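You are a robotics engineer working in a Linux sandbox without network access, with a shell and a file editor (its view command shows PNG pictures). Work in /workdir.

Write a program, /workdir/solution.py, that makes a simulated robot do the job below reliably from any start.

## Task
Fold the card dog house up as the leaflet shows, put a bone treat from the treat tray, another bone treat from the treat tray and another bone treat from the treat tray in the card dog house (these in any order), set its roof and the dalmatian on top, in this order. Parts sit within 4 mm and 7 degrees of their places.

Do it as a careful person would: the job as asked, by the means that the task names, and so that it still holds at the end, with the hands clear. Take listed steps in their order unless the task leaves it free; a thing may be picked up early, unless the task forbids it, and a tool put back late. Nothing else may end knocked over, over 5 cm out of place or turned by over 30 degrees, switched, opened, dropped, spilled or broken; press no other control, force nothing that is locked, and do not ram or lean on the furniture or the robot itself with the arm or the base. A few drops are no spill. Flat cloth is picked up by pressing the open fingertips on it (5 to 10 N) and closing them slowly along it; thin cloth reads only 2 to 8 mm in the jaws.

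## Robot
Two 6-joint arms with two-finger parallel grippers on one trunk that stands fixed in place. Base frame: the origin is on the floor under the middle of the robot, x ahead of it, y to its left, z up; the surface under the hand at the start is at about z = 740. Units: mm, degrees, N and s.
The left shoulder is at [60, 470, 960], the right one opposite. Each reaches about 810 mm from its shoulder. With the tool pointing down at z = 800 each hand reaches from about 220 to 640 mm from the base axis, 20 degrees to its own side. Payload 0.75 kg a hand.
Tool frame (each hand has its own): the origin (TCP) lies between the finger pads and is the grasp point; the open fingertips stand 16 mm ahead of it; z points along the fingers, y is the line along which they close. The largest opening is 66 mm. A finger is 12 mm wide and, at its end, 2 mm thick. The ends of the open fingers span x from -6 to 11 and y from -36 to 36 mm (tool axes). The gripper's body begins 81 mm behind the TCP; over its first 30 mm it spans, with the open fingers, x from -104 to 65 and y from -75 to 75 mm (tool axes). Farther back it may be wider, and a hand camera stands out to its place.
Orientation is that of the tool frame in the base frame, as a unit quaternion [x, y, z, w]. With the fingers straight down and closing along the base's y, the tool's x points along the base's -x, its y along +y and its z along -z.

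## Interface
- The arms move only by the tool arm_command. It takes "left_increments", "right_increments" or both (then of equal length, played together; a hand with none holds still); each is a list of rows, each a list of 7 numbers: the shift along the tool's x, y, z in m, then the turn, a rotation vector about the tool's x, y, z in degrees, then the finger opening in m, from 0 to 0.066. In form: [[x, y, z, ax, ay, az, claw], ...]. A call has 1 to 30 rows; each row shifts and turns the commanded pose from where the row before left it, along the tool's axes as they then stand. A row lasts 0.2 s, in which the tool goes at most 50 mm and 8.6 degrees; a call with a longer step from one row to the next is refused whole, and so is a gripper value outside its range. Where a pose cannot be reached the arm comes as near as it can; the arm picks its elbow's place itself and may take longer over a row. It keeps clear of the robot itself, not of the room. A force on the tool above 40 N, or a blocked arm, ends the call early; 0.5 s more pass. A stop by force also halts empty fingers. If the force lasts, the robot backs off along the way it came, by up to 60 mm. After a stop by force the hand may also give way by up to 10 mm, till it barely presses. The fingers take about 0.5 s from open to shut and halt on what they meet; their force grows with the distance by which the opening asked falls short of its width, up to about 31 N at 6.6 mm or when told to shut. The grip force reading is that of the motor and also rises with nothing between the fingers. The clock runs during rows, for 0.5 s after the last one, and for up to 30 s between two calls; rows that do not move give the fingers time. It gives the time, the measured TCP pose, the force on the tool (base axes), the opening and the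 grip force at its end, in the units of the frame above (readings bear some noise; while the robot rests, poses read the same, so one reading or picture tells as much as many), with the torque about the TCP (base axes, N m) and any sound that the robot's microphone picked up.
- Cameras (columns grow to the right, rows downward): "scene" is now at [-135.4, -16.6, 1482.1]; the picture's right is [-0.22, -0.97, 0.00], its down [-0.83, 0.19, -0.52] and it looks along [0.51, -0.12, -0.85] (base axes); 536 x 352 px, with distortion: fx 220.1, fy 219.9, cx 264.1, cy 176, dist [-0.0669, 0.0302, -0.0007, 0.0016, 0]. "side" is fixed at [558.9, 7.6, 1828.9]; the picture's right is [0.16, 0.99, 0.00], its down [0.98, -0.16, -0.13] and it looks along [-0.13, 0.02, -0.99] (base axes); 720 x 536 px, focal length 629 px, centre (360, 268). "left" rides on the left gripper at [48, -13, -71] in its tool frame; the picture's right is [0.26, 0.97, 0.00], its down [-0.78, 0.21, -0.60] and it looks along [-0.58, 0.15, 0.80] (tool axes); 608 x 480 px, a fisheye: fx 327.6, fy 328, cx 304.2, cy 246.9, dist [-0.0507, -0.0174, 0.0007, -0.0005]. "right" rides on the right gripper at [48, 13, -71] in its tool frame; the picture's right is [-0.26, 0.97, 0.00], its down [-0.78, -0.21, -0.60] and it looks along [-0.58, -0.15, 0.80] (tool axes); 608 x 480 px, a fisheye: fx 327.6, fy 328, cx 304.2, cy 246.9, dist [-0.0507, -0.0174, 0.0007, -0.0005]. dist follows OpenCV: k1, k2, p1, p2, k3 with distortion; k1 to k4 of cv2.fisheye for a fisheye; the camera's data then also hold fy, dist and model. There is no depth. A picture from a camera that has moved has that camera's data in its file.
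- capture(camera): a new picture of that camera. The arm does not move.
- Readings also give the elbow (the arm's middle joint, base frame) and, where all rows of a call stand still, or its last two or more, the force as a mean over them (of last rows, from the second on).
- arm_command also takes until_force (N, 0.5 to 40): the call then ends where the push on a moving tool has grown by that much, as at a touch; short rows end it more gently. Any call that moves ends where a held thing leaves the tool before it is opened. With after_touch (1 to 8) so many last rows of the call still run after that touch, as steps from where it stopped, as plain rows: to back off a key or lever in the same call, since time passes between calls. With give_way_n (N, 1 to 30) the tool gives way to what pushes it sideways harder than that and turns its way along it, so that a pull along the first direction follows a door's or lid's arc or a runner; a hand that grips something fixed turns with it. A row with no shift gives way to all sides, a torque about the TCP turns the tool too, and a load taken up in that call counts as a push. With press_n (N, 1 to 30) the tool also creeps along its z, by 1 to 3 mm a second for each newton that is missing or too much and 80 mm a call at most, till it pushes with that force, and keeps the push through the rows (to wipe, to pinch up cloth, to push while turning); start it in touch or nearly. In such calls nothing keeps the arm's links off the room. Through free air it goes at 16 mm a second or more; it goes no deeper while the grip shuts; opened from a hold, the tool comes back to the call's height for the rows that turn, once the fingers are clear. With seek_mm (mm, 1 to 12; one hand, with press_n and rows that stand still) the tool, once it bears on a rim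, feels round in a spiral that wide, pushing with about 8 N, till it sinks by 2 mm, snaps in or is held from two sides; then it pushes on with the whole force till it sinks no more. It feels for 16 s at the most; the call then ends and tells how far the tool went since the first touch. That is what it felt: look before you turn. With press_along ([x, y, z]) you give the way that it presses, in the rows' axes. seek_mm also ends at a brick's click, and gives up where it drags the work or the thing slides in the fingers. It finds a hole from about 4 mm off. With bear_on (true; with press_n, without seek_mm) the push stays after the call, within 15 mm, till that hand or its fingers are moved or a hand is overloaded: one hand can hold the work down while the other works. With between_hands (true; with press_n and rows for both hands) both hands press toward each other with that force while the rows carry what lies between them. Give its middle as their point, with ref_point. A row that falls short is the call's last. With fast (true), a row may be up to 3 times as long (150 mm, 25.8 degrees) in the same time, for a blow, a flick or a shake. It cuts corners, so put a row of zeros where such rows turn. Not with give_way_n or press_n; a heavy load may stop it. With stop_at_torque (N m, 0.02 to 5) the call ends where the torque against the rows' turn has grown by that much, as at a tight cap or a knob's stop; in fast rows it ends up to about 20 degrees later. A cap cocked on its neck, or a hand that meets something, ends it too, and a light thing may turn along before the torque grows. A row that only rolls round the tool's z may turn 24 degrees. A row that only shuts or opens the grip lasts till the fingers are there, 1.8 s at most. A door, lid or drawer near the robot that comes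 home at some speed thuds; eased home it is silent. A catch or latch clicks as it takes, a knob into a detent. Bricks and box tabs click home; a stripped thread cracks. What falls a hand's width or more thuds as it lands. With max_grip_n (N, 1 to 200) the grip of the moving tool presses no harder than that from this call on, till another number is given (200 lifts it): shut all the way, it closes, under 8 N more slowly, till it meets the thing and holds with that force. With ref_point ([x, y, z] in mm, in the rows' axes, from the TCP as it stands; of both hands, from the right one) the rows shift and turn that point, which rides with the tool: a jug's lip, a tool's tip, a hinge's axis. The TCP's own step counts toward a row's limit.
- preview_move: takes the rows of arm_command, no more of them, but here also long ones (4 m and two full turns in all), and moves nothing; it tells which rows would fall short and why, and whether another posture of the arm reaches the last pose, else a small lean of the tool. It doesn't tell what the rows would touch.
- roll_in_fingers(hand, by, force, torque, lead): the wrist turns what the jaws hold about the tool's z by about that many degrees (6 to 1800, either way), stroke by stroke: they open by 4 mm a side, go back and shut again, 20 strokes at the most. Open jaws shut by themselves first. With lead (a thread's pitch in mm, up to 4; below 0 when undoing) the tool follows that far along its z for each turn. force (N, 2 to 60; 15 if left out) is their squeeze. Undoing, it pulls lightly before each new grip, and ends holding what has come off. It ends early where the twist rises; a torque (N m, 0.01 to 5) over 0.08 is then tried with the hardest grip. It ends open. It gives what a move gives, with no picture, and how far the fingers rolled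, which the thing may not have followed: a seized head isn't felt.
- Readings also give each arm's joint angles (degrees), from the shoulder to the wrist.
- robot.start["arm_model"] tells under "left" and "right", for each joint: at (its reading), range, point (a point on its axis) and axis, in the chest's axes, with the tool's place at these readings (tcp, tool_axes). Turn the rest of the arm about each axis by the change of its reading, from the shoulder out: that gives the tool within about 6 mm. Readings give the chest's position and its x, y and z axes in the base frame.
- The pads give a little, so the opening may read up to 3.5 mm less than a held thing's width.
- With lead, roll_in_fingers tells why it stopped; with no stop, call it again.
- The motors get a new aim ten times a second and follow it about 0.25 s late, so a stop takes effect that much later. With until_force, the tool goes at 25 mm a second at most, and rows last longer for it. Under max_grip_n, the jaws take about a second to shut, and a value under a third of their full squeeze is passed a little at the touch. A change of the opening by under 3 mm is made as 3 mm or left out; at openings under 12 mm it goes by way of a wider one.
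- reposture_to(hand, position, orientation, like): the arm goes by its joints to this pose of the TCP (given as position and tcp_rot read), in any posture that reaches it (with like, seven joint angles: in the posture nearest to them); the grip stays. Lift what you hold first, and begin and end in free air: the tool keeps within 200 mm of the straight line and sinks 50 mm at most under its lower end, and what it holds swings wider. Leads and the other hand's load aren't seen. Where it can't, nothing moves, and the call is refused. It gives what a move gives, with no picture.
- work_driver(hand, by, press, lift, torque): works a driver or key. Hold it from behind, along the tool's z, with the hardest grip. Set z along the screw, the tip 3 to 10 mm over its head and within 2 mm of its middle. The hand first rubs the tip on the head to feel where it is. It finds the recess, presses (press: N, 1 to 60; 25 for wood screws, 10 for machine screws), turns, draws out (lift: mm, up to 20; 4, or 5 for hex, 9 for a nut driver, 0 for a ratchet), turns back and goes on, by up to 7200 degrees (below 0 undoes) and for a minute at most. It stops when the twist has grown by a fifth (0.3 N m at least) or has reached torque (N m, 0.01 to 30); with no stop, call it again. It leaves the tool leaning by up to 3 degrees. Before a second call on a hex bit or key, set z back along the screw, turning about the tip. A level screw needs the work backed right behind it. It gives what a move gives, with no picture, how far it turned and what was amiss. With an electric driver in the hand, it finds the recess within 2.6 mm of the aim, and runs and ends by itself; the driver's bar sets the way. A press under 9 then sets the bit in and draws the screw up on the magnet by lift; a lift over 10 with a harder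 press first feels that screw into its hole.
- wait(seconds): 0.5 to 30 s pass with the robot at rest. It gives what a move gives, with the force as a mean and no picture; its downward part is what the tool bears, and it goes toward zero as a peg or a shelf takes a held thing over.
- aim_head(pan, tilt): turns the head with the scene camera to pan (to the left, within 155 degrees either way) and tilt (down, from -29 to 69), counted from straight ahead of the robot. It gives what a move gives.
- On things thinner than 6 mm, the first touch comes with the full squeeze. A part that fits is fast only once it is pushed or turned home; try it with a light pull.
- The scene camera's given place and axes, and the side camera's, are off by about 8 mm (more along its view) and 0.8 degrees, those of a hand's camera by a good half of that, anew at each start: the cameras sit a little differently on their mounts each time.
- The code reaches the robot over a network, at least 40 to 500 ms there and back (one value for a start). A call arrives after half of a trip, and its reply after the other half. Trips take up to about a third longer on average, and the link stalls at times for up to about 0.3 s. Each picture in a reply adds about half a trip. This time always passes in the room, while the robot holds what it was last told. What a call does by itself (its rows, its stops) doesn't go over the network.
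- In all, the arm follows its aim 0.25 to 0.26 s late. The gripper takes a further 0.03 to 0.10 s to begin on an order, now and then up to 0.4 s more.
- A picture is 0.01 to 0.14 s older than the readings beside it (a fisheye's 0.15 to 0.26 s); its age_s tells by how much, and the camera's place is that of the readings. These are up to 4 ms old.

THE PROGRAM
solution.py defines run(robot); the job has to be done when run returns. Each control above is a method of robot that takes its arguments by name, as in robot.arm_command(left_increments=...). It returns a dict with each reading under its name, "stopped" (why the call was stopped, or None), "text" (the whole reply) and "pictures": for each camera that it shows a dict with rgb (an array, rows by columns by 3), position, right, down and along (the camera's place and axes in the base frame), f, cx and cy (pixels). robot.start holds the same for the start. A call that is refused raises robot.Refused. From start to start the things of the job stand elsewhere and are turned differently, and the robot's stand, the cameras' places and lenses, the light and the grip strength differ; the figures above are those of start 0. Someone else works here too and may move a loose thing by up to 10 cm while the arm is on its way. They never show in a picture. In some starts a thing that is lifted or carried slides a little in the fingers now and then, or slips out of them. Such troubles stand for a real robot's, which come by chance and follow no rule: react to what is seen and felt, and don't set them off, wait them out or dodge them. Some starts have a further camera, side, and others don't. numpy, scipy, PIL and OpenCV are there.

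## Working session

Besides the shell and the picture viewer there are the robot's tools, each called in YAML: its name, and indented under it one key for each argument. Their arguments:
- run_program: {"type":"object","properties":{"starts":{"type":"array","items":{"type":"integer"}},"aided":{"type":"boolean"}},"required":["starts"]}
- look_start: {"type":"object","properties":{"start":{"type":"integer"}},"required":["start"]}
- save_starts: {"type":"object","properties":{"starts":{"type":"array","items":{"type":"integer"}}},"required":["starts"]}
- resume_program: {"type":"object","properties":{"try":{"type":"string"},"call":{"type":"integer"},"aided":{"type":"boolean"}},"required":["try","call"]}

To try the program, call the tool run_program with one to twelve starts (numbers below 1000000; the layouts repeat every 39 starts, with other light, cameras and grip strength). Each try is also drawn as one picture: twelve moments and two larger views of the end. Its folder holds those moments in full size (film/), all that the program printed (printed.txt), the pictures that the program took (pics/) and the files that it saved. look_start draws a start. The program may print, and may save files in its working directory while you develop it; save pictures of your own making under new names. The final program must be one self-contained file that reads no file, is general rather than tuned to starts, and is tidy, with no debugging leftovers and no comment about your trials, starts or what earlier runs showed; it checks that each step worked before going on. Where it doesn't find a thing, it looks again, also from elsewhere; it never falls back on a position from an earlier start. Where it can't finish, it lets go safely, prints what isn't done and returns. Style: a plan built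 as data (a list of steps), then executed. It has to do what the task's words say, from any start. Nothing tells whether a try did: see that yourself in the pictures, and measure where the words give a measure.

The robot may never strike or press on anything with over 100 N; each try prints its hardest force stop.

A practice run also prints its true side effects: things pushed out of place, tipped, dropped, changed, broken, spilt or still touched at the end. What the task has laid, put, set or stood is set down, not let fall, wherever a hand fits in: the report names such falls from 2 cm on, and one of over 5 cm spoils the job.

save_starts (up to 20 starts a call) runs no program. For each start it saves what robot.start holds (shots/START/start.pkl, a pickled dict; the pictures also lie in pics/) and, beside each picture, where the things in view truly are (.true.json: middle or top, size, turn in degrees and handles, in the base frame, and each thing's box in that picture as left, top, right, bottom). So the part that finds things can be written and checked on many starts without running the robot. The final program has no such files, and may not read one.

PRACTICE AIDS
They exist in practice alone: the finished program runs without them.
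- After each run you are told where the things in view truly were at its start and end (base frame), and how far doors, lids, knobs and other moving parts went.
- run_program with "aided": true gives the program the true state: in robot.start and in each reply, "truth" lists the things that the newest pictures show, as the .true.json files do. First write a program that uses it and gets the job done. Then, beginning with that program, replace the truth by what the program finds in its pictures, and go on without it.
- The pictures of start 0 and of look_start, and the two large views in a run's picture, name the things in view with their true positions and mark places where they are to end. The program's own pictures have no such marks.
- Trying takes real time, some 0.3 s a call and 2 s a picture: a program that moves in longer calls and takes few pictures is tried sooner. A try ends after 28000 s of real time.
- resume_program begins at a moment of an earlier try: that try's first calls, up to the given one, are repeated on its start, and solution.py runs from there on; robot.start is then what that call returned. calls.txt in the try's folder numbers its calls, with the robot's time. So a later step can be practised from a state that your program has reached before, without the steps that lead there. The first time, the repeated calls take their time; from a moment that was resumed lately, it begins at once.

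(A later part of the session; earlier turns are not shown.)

```bash
cd /workdir && cat dev/mk.sh && wc -l src/*.py && cat src/a_geom.py src/b_camera.py src/c_arm.py
```

```text
#!/bin/bash
# mk.sh [-s state] [-c code] files...
cd /workdir; S=""; C=""
if [ "$1" = "-s" ]; then S=$(cat $2); N=$(basename $2 .state); case $N in s[0-9]*) C="FIRST=${N#s}";; esac; shift 2; fi
if [ "$1" = "-c" ]; then C="$C
$2"; shift 2; fi
(cat src/[a-z]_*.py; echo "STATE='$S'"; cat dev/harness.py "$@"; echo "$C") > solution.py; python3 -m py_compile solution.py
   158 src/a_geom.py
   194 src/b_camera.py
   278 src/c_arm.py
   101 src/d_house.py
   178 src/e_see.py
    84 src/f_room.py
   161 src/g_parts.py
   194 src/h_bench.py
   145 src/i_shift.py
   326 src/j_fold.py
   314 src/k_fill.py
    70 src/z_plan.py
  2203 total
"""Folds the card dog house, fills it with three treats, and sets its roof and the dalmatian on top."""
import collections
import copy
import functools
import itertools

import cv2
import numpy as np
from scipy.ndimage import gaussian_filter1d
from scipy.optimize import least_squares
from scipy.spatial.transform import Rotation

# ---------------------------------------------------------------- geometry (mm, degrees)

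TABLE = 740.0
UP = np.array([0.0, 0.0, 1.0])


def vec(*values):
    return np.array(values, float)


def unit(v):
    v = np.asarray(v, float)
    return v / (np.linalg.norm(v, axis=-1, keepdims=True) + 1e-12)


def sin(a):
    return np.sin(np.radians(a))


def cos(a):
    return np.cos(np.radians(a))


def atan2(y, x):
    return np.degrees(np.arctan2(y, x))


def wrap(a, period=360.0):
    return (a + period / 2) % period - period / 2


def rx(a):
    c, s = cos(a), sin(a)
    return np.array([[1, 0, 0], [0, c, -s], [0, s, c]])


def ry(a):
    c, s = cos(a), sin(a)
    return np.array([[c, 0, s], [0, 1, 0], [-s, 0, c]])


def rz(a):
    c, s = cos(a), sin(a)
    return np.array([[c, -s, 0], [s, c, 0], [0, 0, 1]])


def rot(rotvec):
    return cv2.Rodrigues(np.radians(np.asarray(rotvec, float)))[0]


def rotvec(R):
    return Rotation.from_matrix(R).as_rotvec(degrees=True)


def aim(z, x):
    """The axes with this z, and with x as near to the given direction as may be."""
    z = unit(z)
    x = unit(np.asarray(x, float) - z * np.dot(x, z))
    return np.column_stack([x, np.cross(z, x), z])


class Frame:
    """A rigid pose: origin p and axes R."""

    def __init__(self, p=(0, 0, 0), R=np.eye(3)):
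        self.p, self.R = np.array(p, float), np.array(R, float)

    def __matmul__(self, other):
        return Frame(self.p + self.R @ other.p, self.R @ other.R)

    def __call__(self, points):
        return np.asarray(points, float) @ self.R.T + self.p

    def inv(self):
        return Frame(-self.R.T @ self.p, self.R.T)

    def shifted(self, d):
        return Frame(self.p + d, self.R)

    def nudged(self, six):
        """Shifted by the first three numbers and turned about its origin by the last three."""
        return Frame(self.p + six[:3], rot(six[3:]) @ self.R)

    def towards(self, other, share):
        return Frame(self.p + share * (other.p - self.p), self.R @ rot(share * rotvec(self.R.T @ other.R)))


def hinged(point, R):
    """The motion that turns by R about a point."""
    return Frame(np.asarray(point, float) - R @ point, R)


# ---------------------------------------------------------------- arm kinematics

SIDE = {"left": 1, "right": -1}
UPPER_ARM, FOREARM, HAND, ELBOW_SET = 305.9, 300.0, 200.0, 11.23
JOINT_LOW = vec(-170, -100, 14, -170, 12, -170)
JOINT_HIGH = vec(170, 68, 170, 170, 122, 170)
REACH = 596.0


def shoulder(hand):
    return vec(60, 470 * SIDE[hand], 960)


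def links(hand, q):
    """The frames at the elbow, at the wrist and at the TCP."""
    s = SIDE[hand]
    R = rz(-s * q[0]) @ ry(q[1])
    elbow = Frame(shoulder(hand) + R @ vec(59.55, 0, 300), R @ ry(q[2]))
    wrist = Frame(elbow([0, 0, FOREARM]), elbow.R @ rz(-s * q[3]) @ ry(q[4]))
    return elbow, wrist, Frame(wrist([0, 0, HAND]), wrist.R @ rz(-s * q[5]))


def forward(hand, q):
    return links(hand, q)[2]


def inverse(hand, pose):
    """The joint angles for a pose, and the distance from shoulder to wrist that it needs."""
    s = SIDE[hand]
    w = pose.p - HAND * pose.R[:, 2] - shoulder(hand)
    reach = np.linalg.norm(w)
    d = min(reach, UPPER_ARM + FOREARM - 0.01)
    raised = np.degrees(np.arccos((UPPER_ARM ** 2 + d * d - FOREARM ** 2) / (2 * UPPER_ARM * d)))
    bent = 180 - np.degrees(np.arccos((UPPER_ARM ** 2 + FOREARM ** 2 - d * d) / (2 * UPPER_ARM * FOREARM)))
    azimuth = atan2(w[1], w[0])
    q1, q2 = np.degrees(np.arccos(w[2] / reach)) - raised - ELBOW_SET, bent + ELBOW_SET
    M = (rz(azimuth) @ ry(q1 + q2)).T @ pose.R
    pitch = np.degrees(np.arccos(np.clip(M[2, 2], -1, 1)))
    return vec(-s * azimuth, q1, q2, -s * atan2(M[1, 2], M[0, 2]), pitch, -s * atan2(M[2, 1], -M[2, 0])), reach


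def joint_axes(hand, q):
    """Each joint's axis and a point on it."""
    s = SIDE[hand]
    elbow, wrist, _ = links(hand, q)
    axes = [-s * UP, elbow.R[:, 1], elbow.R[:, 1], -s * elbow.R[:, 2], wrist.R[:, 1], -s * wrist.R[:, 2]]
    return np.array(axes), np.array([shoulder(hand)] * 2 + [elbow.p] + [wrist.p] * 3)


def levers(hand, q, point):
    """The way that a point of the tool goes per radian of each joint."""
    axes, origins = joint_axes(hand, q)
    return np.cross(axes, point - origins)


# ---------------------------------------------------------------- cameras

MAT_COLOUR = vec(0.7, 1, 0.865)


class Camera:
    """A picture with its lens and its pose (x right, y down, z along the view)."""

    def __init__(self, picture):
        u, _, vt = np.linalg.svd(np.array([picture["right"], picture["down"], picture["along"]], float).T)
        self.pose = Frame(picture["position"], u @ vt)
        self.f = vec(picture["f"], picture.get("fy", picture["f"]))
        self.centre = vec(picture["cx"], picture["cy"])
        self.fisheye = picture.get("model") == "fisheye"
        self.k = np.array(picture.get("dist", [0] * 5), float)
        self.rgb = np.asarray(picture["rgb"])
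        self.cache = {}

    def at(self, pose):
        other = copy.copy(self)
        other.pose = pose
        return other

    def project(self, points):
        Q = (np.asarray(points, float) - self.pose.p) @ self.pose.R
        k = self.k
        if self.fisheye:
            r = np.hypot(Q[..., 0], Q[..., 1]) + 1e-9
            t = np.minimum(np.arctan2(r, Q[..., 2]), 1.45)
            t2 = t * t
            ab = Q[..., :2] * (t * (1 + t2 * (k[0] + t2 * (k[1] + t2 * (k[2] + t2 * k[3])))) / r)[..., None]
        else:
            ab = self._distort(np.clip(Q[..., :2] / np.maximum(Q[..., 2:], 1e-3), -2, 2))
        return ab * self.f + self.centre

    def _distort(self, ab):
        k, a, b = self.k, ab[..., 0], ab[..., 1]
        r2 = a * a + b * b
        d = 1 + r2 * (k[0] + r2 * (k[1] + r2 * k[4]))
        return np.stack([a * d + 2 * k[2] * a * b + k[3] * (r2 + 2 * a * a),
                         b * d + k[2] * (r2 + 2 * b * b) + 2 * k[3] * a * b], -1)

    def rays(self, pixels):
        seen = (np.asarray(pixels, float) - self.centre) / self.f
        k = self.k
        if self.fisheye:
            r = np.linalg.norm(seen, axis=-1, keepdims=True) + 1e-9
            t = r.copy()
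            for _ in range(8):
                t2 = t * t
                t = np.minimum(r / (1 + t2 * (k[0] + t2 * (k[1] + t2 * (k[2] + t2 * k[3])))), 1.5)
            local = np.concatenate([seen / r * np.sin(t), np.cos(t)], -1)
        else:
            ab = seen.copy()
            for _ in range(10):
                ab = ab + seen - self._distort(ab)
            local = unit(np.concatenate([ab, np.ones_like(ab[..., :1])], -1))
        return local @ self.pose.R.T

    def on_level(self, pixels, z):
        """Where the pixels' rays meet the level z."""
        rays = self.rays(pixels)
        return self.pose.p + rays * ((z - self.pose.p[2]) / np.minimum(rays[..., 2:], -1e-3))

    def shows(self, points, border=4):
        uv = self.project(points)
        return np.all((uv > border) & (uv < np.array(self.rgb.shape[1::-1]) - 1 - border), -1)

    def across(self, points, tangents, outward):
        """The pixels of edge points, and the picture's directions across the edges, pointing outward."""
        uv = self.project(points)
        t = self.project(points + 0.1 * tangents) - uv
        n = unit(np.stack([-t[:, 1], t[:, 0]], 1))
        flip = np.sum((self.project(points + 0.1 * outward) - uv) * n, 1) < 0
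        return uv, np.where(flip[:, None], -n, n)

    def layer(self, name):
        """A smoothed channel of the picture, or the mask of a material."""
        if not self.cache:
            self.cache.update(materials(self.rgb))
        return self.cache[name]

    def read(self, name, points):
        return sample(self.layer(name), self.project(points))


def balanced(rgb):
    """The picture, smoothed and freed of its colour cast by way of the green mat."""
    smooth = cv2.GaussianBlur(rgb.astype(np.float32), (0, 0), 0.8)
    r, g, b = cv2.split(smooth)
    mat = (r < 0.85 * g) & (b < g) & (g > 35)
    if mat.mean() < 0.02:
        return smooth
    return smooth * np.clip(MAT_COLOUR / np.median(smooth[mat] / g[mat, None], 0), 0.85, 1.15).astype(np.float32)


def materials(rgb):
    smooth = balanced(rgb)
    r, g, b = cv2.split(smooth)
    warm, yellow = (r - g) / (r + g + 8), (r - b) / (r + b + 8)
    masks = {"card": (warm < 0.22) & ((warm > 0.015) & (yellow > 0.06) & (r > 55) | (warm > 0.05) & (yellow > 0.16) & (r > 30)),
             "mat": (warm < -0.07) & (g > 30),
             "roof": (warm > 0.27) & (r > 45) & (g - b < 0.12 * r),
             "brown": (warm > 0.13) & (r > 45) & (g - b > 0.14 * r),
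             "wood": (warm > 0.04) & (yellow > 0.15) & (g - b > 0.12 * r),
             "pale": (np.abs(warm) < 0.05) & (np.abs(yellow) < 0.1) & (g > 55)}
    layers = {name: mask.astype(np.float32) for name, mask in masks.items()}
    square = np.ones((5, 5), np.uint8)
    high, low = cv2.dilate(r, square), cv2.erode(r, square)
    grey = smooth.mean(2)
    around = cv2.GaussianBlur(grey, (0, 0), 5)
    return {"red": r, "green": g, "grey": grey, "warmth": 200 * warm, **layers,
            "spots": (around - cv2.GaussianBlur(grey, (0, 0), 1.3)) / (around + 15),
            "lit": (np.maximum(masks["card"], masks["mat"])).astype(np.float32),
            "contrast": cv2.GaussianBlur(np.minimum((high - low) / (high + 20) / 0.4, 1), (0, 0), 1)}


def sample(image, uv):
    flat = np.asarray(uv, np.float32).reshape(-1, 2)
    width = 4096
    padded = np.zeros((-(-max(len(flat), 1) // width) * width, 2), np.float32)
    padded[:len(flat)] = flat
    values = cv2.remap(image, padded.reshape(-1, width, 2), None, cv2.INTER_LINEAR)
    return values.reshape(len(padded), *image.shape[2:])[:len(flat)].reshape(uv.shape[:-1] + image.shape[2:])


def scan(uv, n, span):
    """Steps along short lines across edges, and the pixels at these steps."""
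    steps = np.arange(-span, span + 0.01, 0.5)
    return steps, uv[:, None] + n[:, None] * steps[:, None]


def slope(image, lines):
    """The rise per pixel along scan lines."""
    return 2 * gaussian_filter1d(sample(image, lines), 1.5, axis=1, order=1, mode="nearest")


def summit(score, steps):
    """The place and height of each row's highest score."""
    i = np.clip(score.argmax(1), 1, len(steps) - 2)
    a, b, c = (score[np.arange(len(i)), i + k] for k in (-1, 0, 1))
    return steps[i] + 0.5 * np.clip(0.5 * (a - c) / np.minimum(a - 2 * b + c, -1e-9), -1, 1), b


# ---------------------------------------------------------------- hand cameras against the fingers

TIP = vec(2.6, 0, 15.6)


def nominal_mount(hand):
    s = SIDE[hand]
    return Frame(vec(48, -13 * s, -71), aim(vec(-0.5765, 0.1527 * s, 0.8027), vec(0.256 * s, 0.9667, 0)))


def finger_outline(opening):
    """Points, tangents and outward directions of the fingers' outline as the hand's camera sees it."""
    points, outward = [], []
    for s in (1, -1):
        pad = opening / 2 - 0.34
        back, front, share = np.arange(2, 26, 1.5), np.arange(2, 44, 2.5), np.linspace(0.15, 0.85, 8)
        points += [np.stack([7.39 + 0.21 * back, s * (pad + 2.71 + 0.41 * back), TIP[2] - back], 1),
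                   np.stack([-2.13 - 0.35 * front, s * (pad + 0.1 * front), TIP[2] - front], 1),
                   np.stack([-2.13 + 9.52 * share, s * pad + 0 * share, TIP[2] + 0 * share], 1)]
        outward += [np.tile(o, (len(p), 1)) for o, p in zip(([0.7, 0.7 * s, 0.3], [-1, 0, 0.3], [0, 0, 1]), points[-3:])]
    return np.vstack(points), np.vstack([np.gradient(p, axis=0) for p in points]), np.vstack(outward)


def find_mount(camera, hand, opening):
    """The camera's pose in the tool frame, and the share of the fingers' outline that bears it out."""
    nominal = nominal_mount(hand)
    points, tangents, outward = finger_outline(opening)
    grey = camera.layer("grey")
    dark = np.log(np.minimum(cv2.GaussianBlur(grey, (0, 0), 1.3), 75) + 10)
    _, n = camera.at(nominal).across(points, tangents, outward)
    shift = np.zeros(3)
    for step, count in ((1.5, 9), (0.5, 3)):
        axis = step * np.arange(-count, count + 1)
        grid = shift + np.stack(np.meshgrid(axis, axis, axis), -1).reshape(-1, 3)
        uv = camera.at(nominal).project(points - grid[:, None])
        shift = grid[(sample(dark, uv + 3 * n) - sample(dark, uv - 3 * n)).sum(1).argmax()]
    six = np.r_[shift, 0, 0, 0]
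    for span in (6, 3):
        uv, n = camera.at(nominal.nudged(six)).across(points, tangents, outward)
        steps, lines = scan(uv, n, span)
        offset, rise = summit(slope(grey, lines) / (1 + (sample(grey, lines - 3 * n[:, None]) / 55) ** 4), steps)
        seen = uv + n * offset[:, None]

        def misfit(x):
            gaps = np.sum((camera.at(nominal.nudged(x)).project(points) - seen) * n, 1)[rise > 5]
            return np.r_[gaps / 0.8, x[:3] / 8, x[3:] / 0.6]
        six = least_squares(misfit, six, loss="cauchy").x
    return nominal.nudged(six), np.sum(np.abs(misfit(six)[:-6]) < 1) / len(points)


# ---------------------------------------------------------------- what is known

class Belief:
    """Named blocks of numbers with one joint covariance: the arms' errors and the things' poses."""

    def __init__(self):
        self.x, self.P, self.index = np.zeros(0), np.zeros((0, 0)), {}

    def __getitem__(self, name):
        return self.x[self.index[name]]

    def set(self, name, mean, sigma):
        n = len(mean)
        if name not in self.index:
            self.index[name] = np.arange(len(self.x), len(self.x) + n)
            self.x, self.P = np.r_[self.x, np.zeros(n)], np.pad(self.P, (0, n))
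        i = self.index[name]
        self.x[i], self.P[i, :], self.P[:, i] = mean, 0, 0
        self.P[i, i] = np.square(sigma)

    def sigma(self, name):
        i = self.index[name]
        return np.sqrt(self.P[i, i])

    def loosen(self, name, sigma):
        i = self.index[name]
        self.P[i, i] += np.square(sigma)

    def fade(self, name, keep, sigma):
        """Lets a block drift back toward zero with the given spread."""
        i = self.index[name]
        self.x[i] *= keep
        self.P[i, :] *= keep
        self.P[:, i] *= keep
        self.loosen(name, np.sqrt(1 - keep ** 2) * np.asarray(sigma))

    def copy(self):
        return copy.deepcopy(self)

    def adopt(self, other):
        self.x, self.P, self.index = other.x.copy(), other.P.copy(), dict(other.index)

    def refine(self, prior, names, misfit, soft=1.5, rounds=3):
        """Fits the named blocks to residuals (in units of their noise), starting from the present values."""
        i = np.concatenate([self.index[name] for name in names])
        stiffness = np.linalg.inv(prior.P[np.ix_(i, i)])
        for _ in range(rounds):
            r = misfit()
            J = np.empty((len(r), len(i)))
            for column, k in enumerate(i):
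                self.x[k] += 0.01
                J[:, column] = (misfit() - r) / 0.01
                self.x[k] -= 0.01
            w = 1 / (1 + (r / soft) ** 2)
            H = J.T @ (J * w[:, None]) + stiffness
            self.x[i] -= np.linalg.solve(H, J.T @ (w * r) + stiffness @ (self.x[i] - prior.x[i]))
        gain = prior.P[:, i] @ stiffness
        self.x = prior.x + gain @ (self.x[i] - prior.x[i])
        P = prior.P - gain @ (prior.P[np.ix_(i, i)] - np.linalg.inv(H)) @ gain.T
        self.P = (P + P.T) / 2


# ---------------------------------------------------------------- one arm

STICTION = vec(0.13, 0.80, 0.36, 0.22, 0.22, 0.15)      # degrees by which each joint trails its command
SOFTNESS = vec(1.33, 0.22, 0.25, 5.4, 1.5, 5.5)         # degrees per N m
ERROR_MEAN = vec(0, 0, 0, 0, 0, 0, 0.7, 0, 0, 0, 0.38, 0, 0, 0, 0)
ERROR_SIGMA = vec(0.7, 0.4, 0.4, 3, 3, 3, 0.3, 0.3, 1, 0.1, 0.15, 0.3, 5, 5, 3)
PLAY_SIGMA = vec(0.7, 0.7, 0.6, 0.2, 0.2, 0.2)


class Goal:
    """A true pose of the TCP, with the opening (None: as before) and a force to exert at the fingertips."""

    def __init__(self, pose, opening=None, push=(0, 0, 0)):
        self.pose, self.opening, self.push = pose, opening, np.array(push, float)

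    def within(self, frame):
        return Goal(frame @ self.pose, self.opening, frame.R @ self.push)

    def shifted(self, d):
        return Goal(self.pose.shifted(d), self.opening, self.push)


def touch(point, R, opening, finger=0, push=(0, 0, 0)):
    """The goal that puts a fingertip (1 or -1 along the tool's y; 0: midway between them) at a point."""
    return Goal(Frame(np.asarray(point, float) - R @ (TIP + vec(0, finger * opening / 2, 0)), R), opening, push)


class Arm:
    """Turns true poses into commands, allowing for the readings' errors, for sag and for friction."""

    def __init__(self, hand, belief, reply):
        self.hand, self.belief = hand, belief
        self.blocks = [hand + " error", hand + " play"]
        belief.set(self.blocks[0], ERROR_MEAN, ERROR_SIGMA)
        belief.set(self.blocks[1], np.zeros(6), PLAY_SIGMA)
        self.mount = nominal_mount(hand)
        self.read(reply)
        self.command = self.reading
        self.opening = self.width
        self.trim = np.zeros(6)
        self.wanted, self.heading, self.push = self.q.copy(), np.zeros(6), np.zeros(3)
        self.looked_from = self.q.copy()

    def read(self, reply):
        hand = self.hand
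        self.reading = Frame(reply[hand + "_position"], Rotation.from_quat(reply[hand + "_tcp_rot"]).as_matrix())
        self.q = inverse(hand, self.reading)[0]
        self.force = np.array(reply[hand + "_ft_force"], float)
        self.width = float(reply[hand + "_gripper_width"])

    def true_pose(self, q, belief=None):
        error, play = ((belief or self.belief)[name] for name in self.blocks)
        pose = forward(self.hand, q + error[:6]) @ Frame(error[6:9], rot(error[9:12]))
        return pose.shifted(error[12:]).nudged(play)

    def joints_for(self, pose):
        error, play = (self.belief[name] for name in self.blocks)
        plain = pose.nudged(-play).shifted(-error[12:]) @ Frame(error[6:9], rot(error[9:12])).inv()
        q, reach = inverse(self.hand, plain)
        return q - error[:6], reach

    def margin(self, pose):
        """How far inside the arm's range a pose lies; below zero it is out of it."""
        q, reach = self.joints_for(pose)
        margin = min(np.min(q - JOINT_LOW), np.min(JOINT_HIGH - q), (REACH - reach) / 2)
        return min(margin, gap_to_stand(hand_balls(self.hand, pose, 20))) if pose.p[0] < 330 else margin

    @property
    def pose(self):
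        return self.true_pose(self.q)

    @property
    def target(self):
        return self.true_pose(self.wanted)

    def lead(self, q, heading, push):
        """The angles by which the command has to lead the joints."""
        tip = forward(self.hand, q)(TIP)
        lever = levers(self.hand, q, tip) / 1000
        sag = vec(0, 0.55 - 1.9 * sin(q[1] + ELBOW_SET), 0, 4.5 * lever[3, 2], -0.7 + 2.5 * lever[4, 2], 0)
        return self.trim + sag + STICTION * heading + SOFTNESS * (lever @ push)

    def step(self, q, push, opening):
        """The rows that take the arm on to these joint angles."""
        change = q - self.wanted
        self.heading = np.where(np.abs(change) > 0.02, np.sign(change), self.heading)
        self.wanted, self.push, self.opening = q, push, opening
        return forward(self.hand, q + self.lead(q, self.heading, push))

    def learn(self, moved):
        """Corrects the lead by what the joints that moved in free air fell short."""
        self.trim = np.clip(self.trim + np.where(moved, 0.7, 0) * np.clip(self.wanted - self.q, -2, 2), -3, 3)


# ---------------------------------------------------------------- both arms

class Stopped(Exception):
    """A move was cut short."""


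class Body:
    """The robot: moves, pictures and sounds."""

    def __init__(self, robot):
        self.robot, self.reply, self.belief = robot, robot.start, Belief()
        self.arms = {hand: Arm(hand, self.belief, robot.start) for hand in SIDE}
        self.clicks, self.at_rest = 0, True

    def take(self, reply):
        self.reply, self.at_rest = reply, False
        self.clicks += str(reply.get("heard", "")).count("click")
        for arm in self.arms.values():
            arm.read(reply)
            if "commanded pose is now the measured" in reply["text"]:
                arm.command, arm.wanted, arm.push = arm.reading, arm.q.copy(), np.zeros(3)

    def picture(self, name):
        """A picture of the robot at rest; pictures are older than the readings."""
        if not self.at_rest:
            self.wait(0.5)
        for arm in self.arms.values():
            way = np.abs(arm.q - arm.looked_from).sum()
            if way > 0.5:
                self.belief.fade(arm.blocks[1], 0.9 * np.exp(-way / 60), PLAY_SIGMA)
                arm.looked_from = arm.q.copy()
        return Camera(self.robot.capture(camera=name)["pictures"][name])

    def wait(self, seconds):
        self.take(self.robot.wait(seconds=seconds))
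        self.at_rest = True

    def play(self, tracks, **options):
        """Runs lists of (joint angles, push, opening), one a hand and all equally long, a row for each entry."""
        rows = {hand: [] for hand in tracks}
        for entries in zip(*tracks.values()):
            ends = {hand: self.arms[hand].step(*entry) for hand, entry in zip(tracks, entries)}
            starts = {hand: self.arms[hand].command for hand in tracks}
            parts = max(max(np.linalg.norm(ends[h].p - starts[h].p) / 49,
                            np.linalg.norm(rotvec(starts[h].R.T @ ends[h].R)) / 8.5) for h in tracks)
            parts = max(1, int(np.ceil(parts)))
            for hand in tracks:
                arm = self.arms[hand]
                for k in range(parts):
                    pose = starts[hand].towards(ends[hand], (k + 1) / parts)
                    change, arm.command = arm.command.inv() @ pose, pose
                    rows[hand].append([*map(float, change.p / 1000), *map(float, rotvec(change.R)),
                                       float(np.clip(arm.opening, 0, 66)) / 1000])
        for first in range(0, len(rows[next(iter(rows))]), 30):
            self.take(self.robot.arm_command(**{h + "_increments": r[first:first + 30] for h, r in rows.items()}, **options))
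            if self.reply["stopped"]:
                raise Stopped(self.reply["stopped"])

    def move(self, speed=25, turn=6, rest=0, free=False, options=None, **goals):
        """Takes the hands along straight lines through their goals, by at most speed and turn a row."""
        goals = {hand: way if isinstance(way, list) else [way] for hand, way in goals.items()}
        goals = {hand: [g if isinstance(g, Goal) else Goal(g) for g in way] for hand, way in goals.items()}
        arms = [self.arms[hand] for hand in goals]
        before = {arm.hand: arm.q for arm in arms}
        last = {arm.hand: Goal(arm.target, arm.opening, arm.push) for arm in arms}
        tracks = {hand: [] for hand in goals}
        for stage in zip(*goals.values()):
            count = max(max(np.linalg.norm(g.pose.p - last[h].pose.p) / speed, np.linalg.norm(g.push - last[h].push) / 6,
                            np.linalg.norm(rotvec(g.pose.R.T @ last[h].pose.R)) / turn) for h, g in zip(goals, stage))
            count = max(1, int(np.ceil(count)))
            for arm, goal in zip(arms, stage):
                start = last[arm.hand]
                opening = start.opening if goal.opening is None else goal.opening
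                for share in np.arange(1, count + 1) / count:
                    q, reach = arm.joints_for(start.pose.towards(goal.pose, share))
                    if reach > REACH + 8 or np.any(q < JOINT_LOW - 4) or np.any(q > JOINT_HIGH + 4):
                        raise Stopped(f"out of the {arm.hand} arm's range")
                    tracks[arm.hand].append((q, start.push + share * (goal.push - start.push), opening))
                last[arm.hand] = Goal(goal.pose, opening, goal.push)
        self.play({hand: track + track[-1:] * rest for hand, track in tracks.items()}, **(options or {}))
        if free:
            for arm in arms:
                arm.learn(np.abs(arm.q - before[arm.hand]) > 0.15)

    def swing(self, **goals):
        """Takes the hands to their goals by their joints, slowing toward the end and never sagging on the way."""
        arms = [self.arms[hand] for hand in goals]
        before, ends = [arm.q for arm in arms], [arm.joints_for(goals[arm.hand].pose)[0] for arm in arms]
        count = int(max(max(np.max(np.abs(end - arm.wanted) / vec(4, 4, 5, 7, 6, 8)),
                            np.linalg.norm(goals[arm.hand].pose.p - arm.target.p) / 38) for arm, end in zip(arms, ends))) + 2
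        tracks = {}
        for arm, end in zip(arms, ends):
            opening = arm.opening if goals[arm.hand].opening is None else goals[arm.hand].opening
            floor = min(lowest(arm.hand, arm.true_pose(q)) for q in (arm.wanted, end))
            tracks[arm.hand] = []
            for share in np.r_[np.arange(1, count) / (count - 0.6), 1]:
                q = arm.wanted + share * (end - arm.wanted)
                sag = floor - lowest(arm.hand, arm.true_pose(q))
                if sag > 1:
                    q = np.clip(arm.joints_for(arm.true_pose(q).shifted(sag * UP))[0], q - 25, q + 25)
                tracks[arm.hand].append((q, np.zeros(3), opening))
        self.play(tracks)
        for arm, q in zip(arms, before):
            arm.learn(np.abs(arm.q - q) > 0.15)

    def settle(self, hand, pose, tolerance=0.7, tries=4):
        """Brings a free hand to a pose, joint by joint, and leaves the joints in the middle of their slack."""
        arm = self.arms[hand]
        q = arm.joints_for(pose)[0]
        for _ in range(tries):
            if np.linalg.norm(arm.pose(TIP) - pose(TIP)) < tolerance or arm.force[2] > 14:
                break
            before, short = arm.q, q - arm.q
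            matters = np.abs(short) * np.linalg.norm(levers(hand, q, pose(TIP)), axis=1).clip(100) / 57.3 > tolerance / 3
            arm.wanted, arm.heading = q, np.where(matters, np.sign(short), 0)
            self.play({hand: [(q, np.zeros(3), arm.opening)] * 2})
            arm.learn(matters | (np.abs(arm.q - before) > 0.15))
        if np.linalg.norm(arm.pose(TIP) - pose(TIP)) > tolerance + 5:
            arm.trim[:] = 0
            raise Stopped(f"the {hand} hand doesn't get to its place")
```

```bash
cd /workdir && cat src/d_house.py src/e_see.py
```

```text
# ---------------------------------------------------------------- the card house

CARD = 2.0
GABLE_HINGE, GABLE_APEX = 56.1, 159.3
EAR_HINGE, WALL_HINGE, TOP_HINGE, INNER_HINGE, WALL_END = 68.5, 70.8, 122.8, 127.5, 178.3
ENDS = (-1, 1)
HINGES = ([("gable", sy) for sy in ENDS] + [("ear", sx, sy) for sx in ENDS for sy in ENDS]
          + [(part, sx) for sx in ENDS for part in ("outer", "top", "inner")])


def panel_shapes():
    """Each panel's corners in the flat blank; the door is in the gable at -y."""
    shapes = {("base",): [(WALL_HINGE, -GABLE_HINGE), (WALL_HINGE, GABLE_HINGE),
                          (-WALL_HINGE, GABLE_HINGE), (-WALL_HINGE, -GABLE_HINGE)]}
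    for s in ENDS:
        shapes["gable", s] = np.multiply([(-EAR_HINGE, GABLE_HINGE), (EAR_HINGE, GABLE_HINGE), (EAR_HINGE, 112.6),
                                          (0, GABLE_APEX), (-EAR_HINGE, 112.6)], (1, s))
        for part, x0, y0, x1, y1 in (("outer", WALL_HINGE, 56.3, TOP_HINGE, 56.3), ("top", TOP_HINGE, 53.3, INNER_HINGE, 53),
                                     ("inner", INNER_HINGE, 53, WALL_END, 50.3)):
            shapes[part, s] = np.multiply([(x0, y0), (x0, -y0), (x1, -y1), (x1, y1)], (s, 1))
        for sy in ENDS:
            shapes["ear", s, sy] = np.multiply([(EAR_HINGE, 106.3), (EAR_HINGE, 57.6), (120.3, 58.3), (120.3, 90.3),
                                                (95, 104)], (s, sy))
    return {name: np.c_[np.array(corners, float), np.zeros(len(corners))] for name, corners in shapes.items()}


SHAPES = panel_shapes()


def panel_frames(angles):
    """For each panel, the motion from the flat blank to its place; angles as in HINGES."""
    a = dict(zip(HINGES, angles))
    frames = {("base",): Frame()}
    for s in ENDS:
        frames["gable", s] = hinged(vec(0, s * GABLE_HINGE, 0), rx(s * a["gable", s]))
        for sx in ENDS:
            frames["ear", sx, s] = frames["gable", s] @ hinged(vec(sx * EAR_HINGE, 0, 0), ry(-sx * a["ear", sx, s]))
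        chain = Frame()
        for part, x in (("outer", WALL_HINGE), ("top", TOP_HINGE), ("inner", INNER_HINGE)):
            chain = frames[part, s] = chain @ hinged(vec(s * x, 0, 0), ry(-s * a[part, s]))
    return frames


def within(corners, points):
    """Which points lie over a convex outline."""
    sides, to = np.roll(corners, -1, 0) - corners, points[:, None] - corners
    turn = sides[:, 0] * to[..., 1] - sides[:, 1] * to[..., 0]
    return np.all(turn > 0, 1) | np.all(turn < 0, 1)


def blank_edges(spacing=5.0):
    """Points along the panels' edges and the base's slots: panel, point, tangent, outward direction."""
    rows = []
    for name, corners in SHAPES.items():
        for a, b in zip(corners, np.roll(corners, -1, 0)):
            length, t = np.linalg.norm(b - a), unit(b - a)
            out = np.cross(t, UP) * np.sign(np.cross(t, UP) @ (a - corners.mean(0)))
            count = int((length - 6) / spacing)
            rows += [(name, a + t * s, t, out) for s in np.linspace(3, length - 3, max(count + 1, 0)) if length > 12]
    for sx in ENDS:
        for y in (-38, -33, -27, -22, 22, 27, 33, 38):
            rows += [(("base",), vec(sx * 66.3 + e * 1.7, y, 0), vec(0, 1, 0), vec(-e, 0, 0)) for e in ENDS]
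    names = list(SHAPES)
    return (np.array([names.index(r[0]) for r in rows]), *(np.array([r[k] for r in rows]) for k in (1, 2, 3)))


EDGE_PANEL, EDGE_POINT, EDGE_TANGENT, EDGE_OUT = blank_edges()
EDGE_IS_CUT = ~np.any([within(corners, EDGE_POINT + 3 * EDGE_OUT) for corners in SHAPES.values()], 0)


def on_table(x, y, yaw):
    return Frame(vec(x, y, TABLE + CARD / 2), rz(yaw))


def placed_panels(belief, folds=None):
    """Rotations and origins of all panels, in the order of SHAPES."""
    house, frames = on_table(*belief["house"]), panel_frames(belief["folds"] if folds is None else folds)
    placed = [house @ frames[name] for name in SHAPES]
    return np.array([f.R for f in placed]), np.array([f.p for f in placed])


def on_panels(panels, local, which=slice(None)):
    """Points that belong to the edge points, taken from the flat blank to their places."""
    R, p = (part[EDGE_PANEL[which]] for part in panels)
    return np.einsum("nij,nj->ni", R, local[which]) + p


def turned_with_panels(panels, directions):
    return np.einsum("nij,nj->ni", panels[0][EDGE_PANEL], directions)


def hidden_by_panels(eye, points, panels, skip=-1):
    """Which points lie behind a panel other than their own, seen from the eye."""
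    hidden = np.zeros(len(points), bool)
    for k, (corners, R, p) in enumerate(zip(SHAPES.values(), *panels)):
        e, local = (eye - p) @ R, (points - p) @ R
        share = e[2] / (e[2] - local[:, 2] + 1e-9)
        crossed = within(corners, e + share[:, None] * (local - e))
        hidden |= crossed & (share > 0) & (share < 1) & (np.abs(local[:, 2]) > 1.5) & (skip != k)
    return hidden


# ---------------------------------------------------------------- fitting models to pictures

class View:
    """A picture whose camera pose follows the belief."""

    def __init__(self, camera, arm=None):
        self.camera, self.arm = camera, arm
        self.q = None if arm is None else arm.q.copy()
        self.blocks = arm.blocks if arm else ["head"]

    def posed(self, belief):
        if self.arm is None:
            return self.camera.at(self.camera.pose.nudged(belief["head"]))
        return self.camera.at(self.arm.true_pose(self.q, belief) @ self.arm.mount)


def fit(belief, view, model, spans=(12, 7, 4, 3), guess=None):
    """Refines the belief with one picture of a model, starting from a guessed pose; returns the matches that agree."""
    prior, blocks = belief.copy(), list(dict.fromkeys([*view.blocks, *model.blocks]))
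    if guess is not None:
        corners = model.corners[view.posed(belief).shows(guess(model.corners), -60)]
        pixels = view.posed(belief).project(guess(corners))
        belief.refine(prior, blocks, lambda: (view.posed(belief).project(model.pose(corners)) - pixels).ravel() / 2, soft=50, rounds=4)
    for span in spans:
        points, seen, n = model.match(view.posed(belief), span)
        if len(seen) < 8:
            belief.adopt(prior)
            return 0

        def misfit():
            return np.sum((view.posed(belief).project(points()) - seen) * n, 1)
        belief.refine(prior, blocks, misfit, soft=max(0.6, span / 5), rounds=2)
    return int(np.sum(np.abs(misfit()) < 1))


def search(pose, judge, reach, step, turns, lifts=(0,), plane=np.eye(3)):
    """The best of a grid of shifts and turns of a pose in a plane; judge(axes, places) scores many places at once."""
    shifts = step * np.arange(-(reach // step), reach // step + 1)
    places = pose.p + np.stack(np.meshgrid(shifts, shifts, lifts), -1).reshape(-1, 3) @ plane.T
    best = (-np.inf, pose)
    for turn in turns:
        R = rot(turn * plane[:, 2]) @ pose.R
        score = judge(R, places[:, None])
        if score.max() > best[0]:
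            best = (score.max(), Frame(places[score.argmax()], R))
    return best


def box_corners(*half):
    return np.stack(np.meshgrid(*[(-h, 0, h) for h in half]), -1).reshape(-1, 3).astype(float)


# ---------------------------------------------------------------- seeing the house

class House:
    """The card's pose on the table and the angles of its folds."""

    blocks = ["house", "folds"]
    corners = box_corners(70, 56, 0)

    def __init__(self, belief):
        self.belief = belief
        belief.set("house", [400, 0, 0], [200, 200, 90])
        belief.set("folds", np.zeros(len(HINGES)), np.full(len(HINGES), 0.2))

    @property
    def pose(self):
        return on_table(*self.place)

    @property
    def place(self):
        return self.belief["house"]

    @property
    def finished(self):
        return self.belief["folds"].min() > 75

    @property
    def footprint(self):
        return self.pose.inv()(on_panels(placed_panels(self.belief), EDGE_POINT))[::3] * (1, 1, 0)

    def panel(self, *name):
        return self.pose @ panel_frames(self.belief["folds"])[name]

    def fold(self, *hinge):
        return self.belief["folds"][HINGES.index(hinge)]

    def set_folds(self, angles, sigma=3):
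        folds, sigmas = self.belief["folds"], self.belief.sigma("folds")
        for hinge, angle in angles.items():
            folds[HINGES.index(hinge)], sigmas[HINGES.index(hinge)] = angle, sigma
        self.belief.set("folds", folds, sigmas)

    def put(self, pose, sigma):
        self.belief.set("house", [*pose.p[:2], atan2(pose.R[1, 0], pose.R[0, 0])], sigma)

    def turn_round(self):
        """Swaps the finished house's front and back in the belief."""
        self.belief.x[self.belief.index["house"][2]] += 180

    def match(self, camera, span):
        """Looks across the predicted edges for the step from card to mat."""
        panels = placed_panels(self.belief)
        normal = turned_with_panels(panels, np.tile(UP, (len(EDGE_POINT), 1)))
        facing = np.sum(unit(camera.pose.p - on_panels(panels, EDGE_POINT)) * normal, 1)
        local = EDGE_POINT + UP * (CARD / 2 * np.sign(facing))[:, None]
        world = on_panels(panels, local)
        shown = camera.shows(world) & (np.abs(facing) > 0.1) & ~hidden_by_panels(camera.pose.p, world, panels, EDGE_PANEL)
        uv, n = camera.across(world, turned_with_panels(panels, EDGE_TANGENT), turned_with_panels(panels, EDGE_OUT))
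        steps, lines = scan(uv, n, span)
        beyond = np.max([sample(camera.layer("mat"), lines + d * n[:, None]) for d in (1.5, 3, 6)], 0)
        score = -slope(camera.layer("red"), lines) * sample(camera.layer("card"), lines - 3 * n[:, None]) * beyond
        offset, strength = summit(score, steps)
        good = shown & (strength > 4)
        return lambda: on_panels(placed_panels(self.belief), local, good), (uv + n * offset[:, None])[good], n[good]

    def outline(self, eye, margin):
        """Pairs of points just inside and just outside the house's outline as seen from the eye, in its frame."""
        panels = placed_panels(self.belief)
        rim = on_panels(panels, EDGE_POINT)
        ray, out = unit(rim - eye), turned_with_panels(panels, EDGE_OUT)
        across = unit(np.cross(ray, turned_with_panels(panels, EDGE_TANGENT)))
        across *= margin * np.sign(np.sum(across * out, 1, keepdims=True))

        def covered(points):
            return hidden_by_panels(eye, eye + 4 * (points - eye), panels)
        clear = covered(rim - across) & covered(rim - 1.5 * across) & ~covered(rim + across) & ~covered(rim + across / 2)
        return self.pose.inv()((rim - across)[clear]), self.pose.inv()((rim + across)[clear])

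    def find(self, camera, reach, step, turns, lifts=(0,)):
        """The pose at which the house's outline best meets the picture's, and the share of it that does."""
        pose = self.pose

        def judge(R, places):
            eye = pose(Frame(pose.p, R).inv()(camera.pose.p))
            inside, outside = (part[::2] @ R.T + places for part in self.outline(eye, 0.8 * step))
            return (camera.read("card", inside) * camera.read("mat", outside)).sum(1) / (inside.shape[1] + 10)
        return search(pose, judge, reach, step, turns, lifts)

    def borne_out(self, camera):
        """The share of the outline in view at which the picture agrees with the belief."""
        inside, outside = (self.pose(part) for part in self.outline(camera.pose.p, 4 if camera.fisheye else 7))
        agrees = camera.read("card", inside) * camera.read("mat", outside)
        differs = camera.read("mat", inside) + camera.read("card", outside) * camera.read("lit", inside) / 2
        return agrees.sum() / (agrees.sum() + np.minimum(differs, 1).sum() + 3)

    def judge_folds(self, camera, evidence, folds, moving):
        """How well the cut edges of the moving panels meet edges in the picture, and their faces meet card."""
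        panels = placed_panels(self.belief, folds)
        mine = EDGE_IS_CUT & np.isin(EDGE_PANEL, moving)
        rim, face = (on_panels(panels, EDGE_POINT - d * EDGE_OUT, mine) for d in (0, 5))
        shown = camera.shows(rim) & ~hidden_by_panels(camera.pose.p, rim, panels, EDGE_PANEL[mine])
        shown = shown * np.maximum(camera.read("lit", rim), camera.read("lit", face))
        uv = camera.project(rim)
        length = np.linalg.norm(camera.project(on_panels(panels, EDGE_POINT + EDGE_TANGENT, mine)) - uv, axis=1)
        length *= np.linalg.norm(rim - camera.pose.p, axis=1) / camera.f[0]
        return np.sum(shown * length * sample(evidence, uv)) - np.sum(camera.read("mat", face))

    def measure(self, camera, hinges, choices):
        """Sets some folds to the choice of angles that the picture bears out best; returns its score."""
        columns = [HINGES.index(hinge) for hinge in hinges]
        moving = [list(SHAPES).index(hinge) for hinge in hinges]
        evidence = camera.layer("contrast") - 0.5
        known = np.zeros(evidence.shape, np.uint8)
        edges = camera.project(on_panels(placed_panels(self.belief), EDGE_POINT))
        for k, name in enumerate(SHAPES):
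            if k not in moving and not (name[0] == "ear" and ("gable", name[2]) in hinges):
                line = edges[EDGE_PANEL == k].round().astype(np.int32)
                steps = np.linalg.norm(np.diff(EDGE_POINT[EDGE_PANEL == k], axis=0), axis=1)
                cv2.polylines(known, np.split(line, np.flatnonzero(steps > 8) + 1), False, 1, 7)
        evidence[known > 0] = np.minimum(evidence[known > 0], 0.1)
        trials = np.tile(self.belief["folds"], (len(choices), 1))
        trials[:, columns] = np.reshape(choices, (len(choices), -1))
        scores = [self.judge_folds(camera, evidence, folds, moving) for folds in trials]
        self.set_folds(dict(zip(hinges, trials[np.argmax(scores), columns])), 2)
        return max(scores)
```

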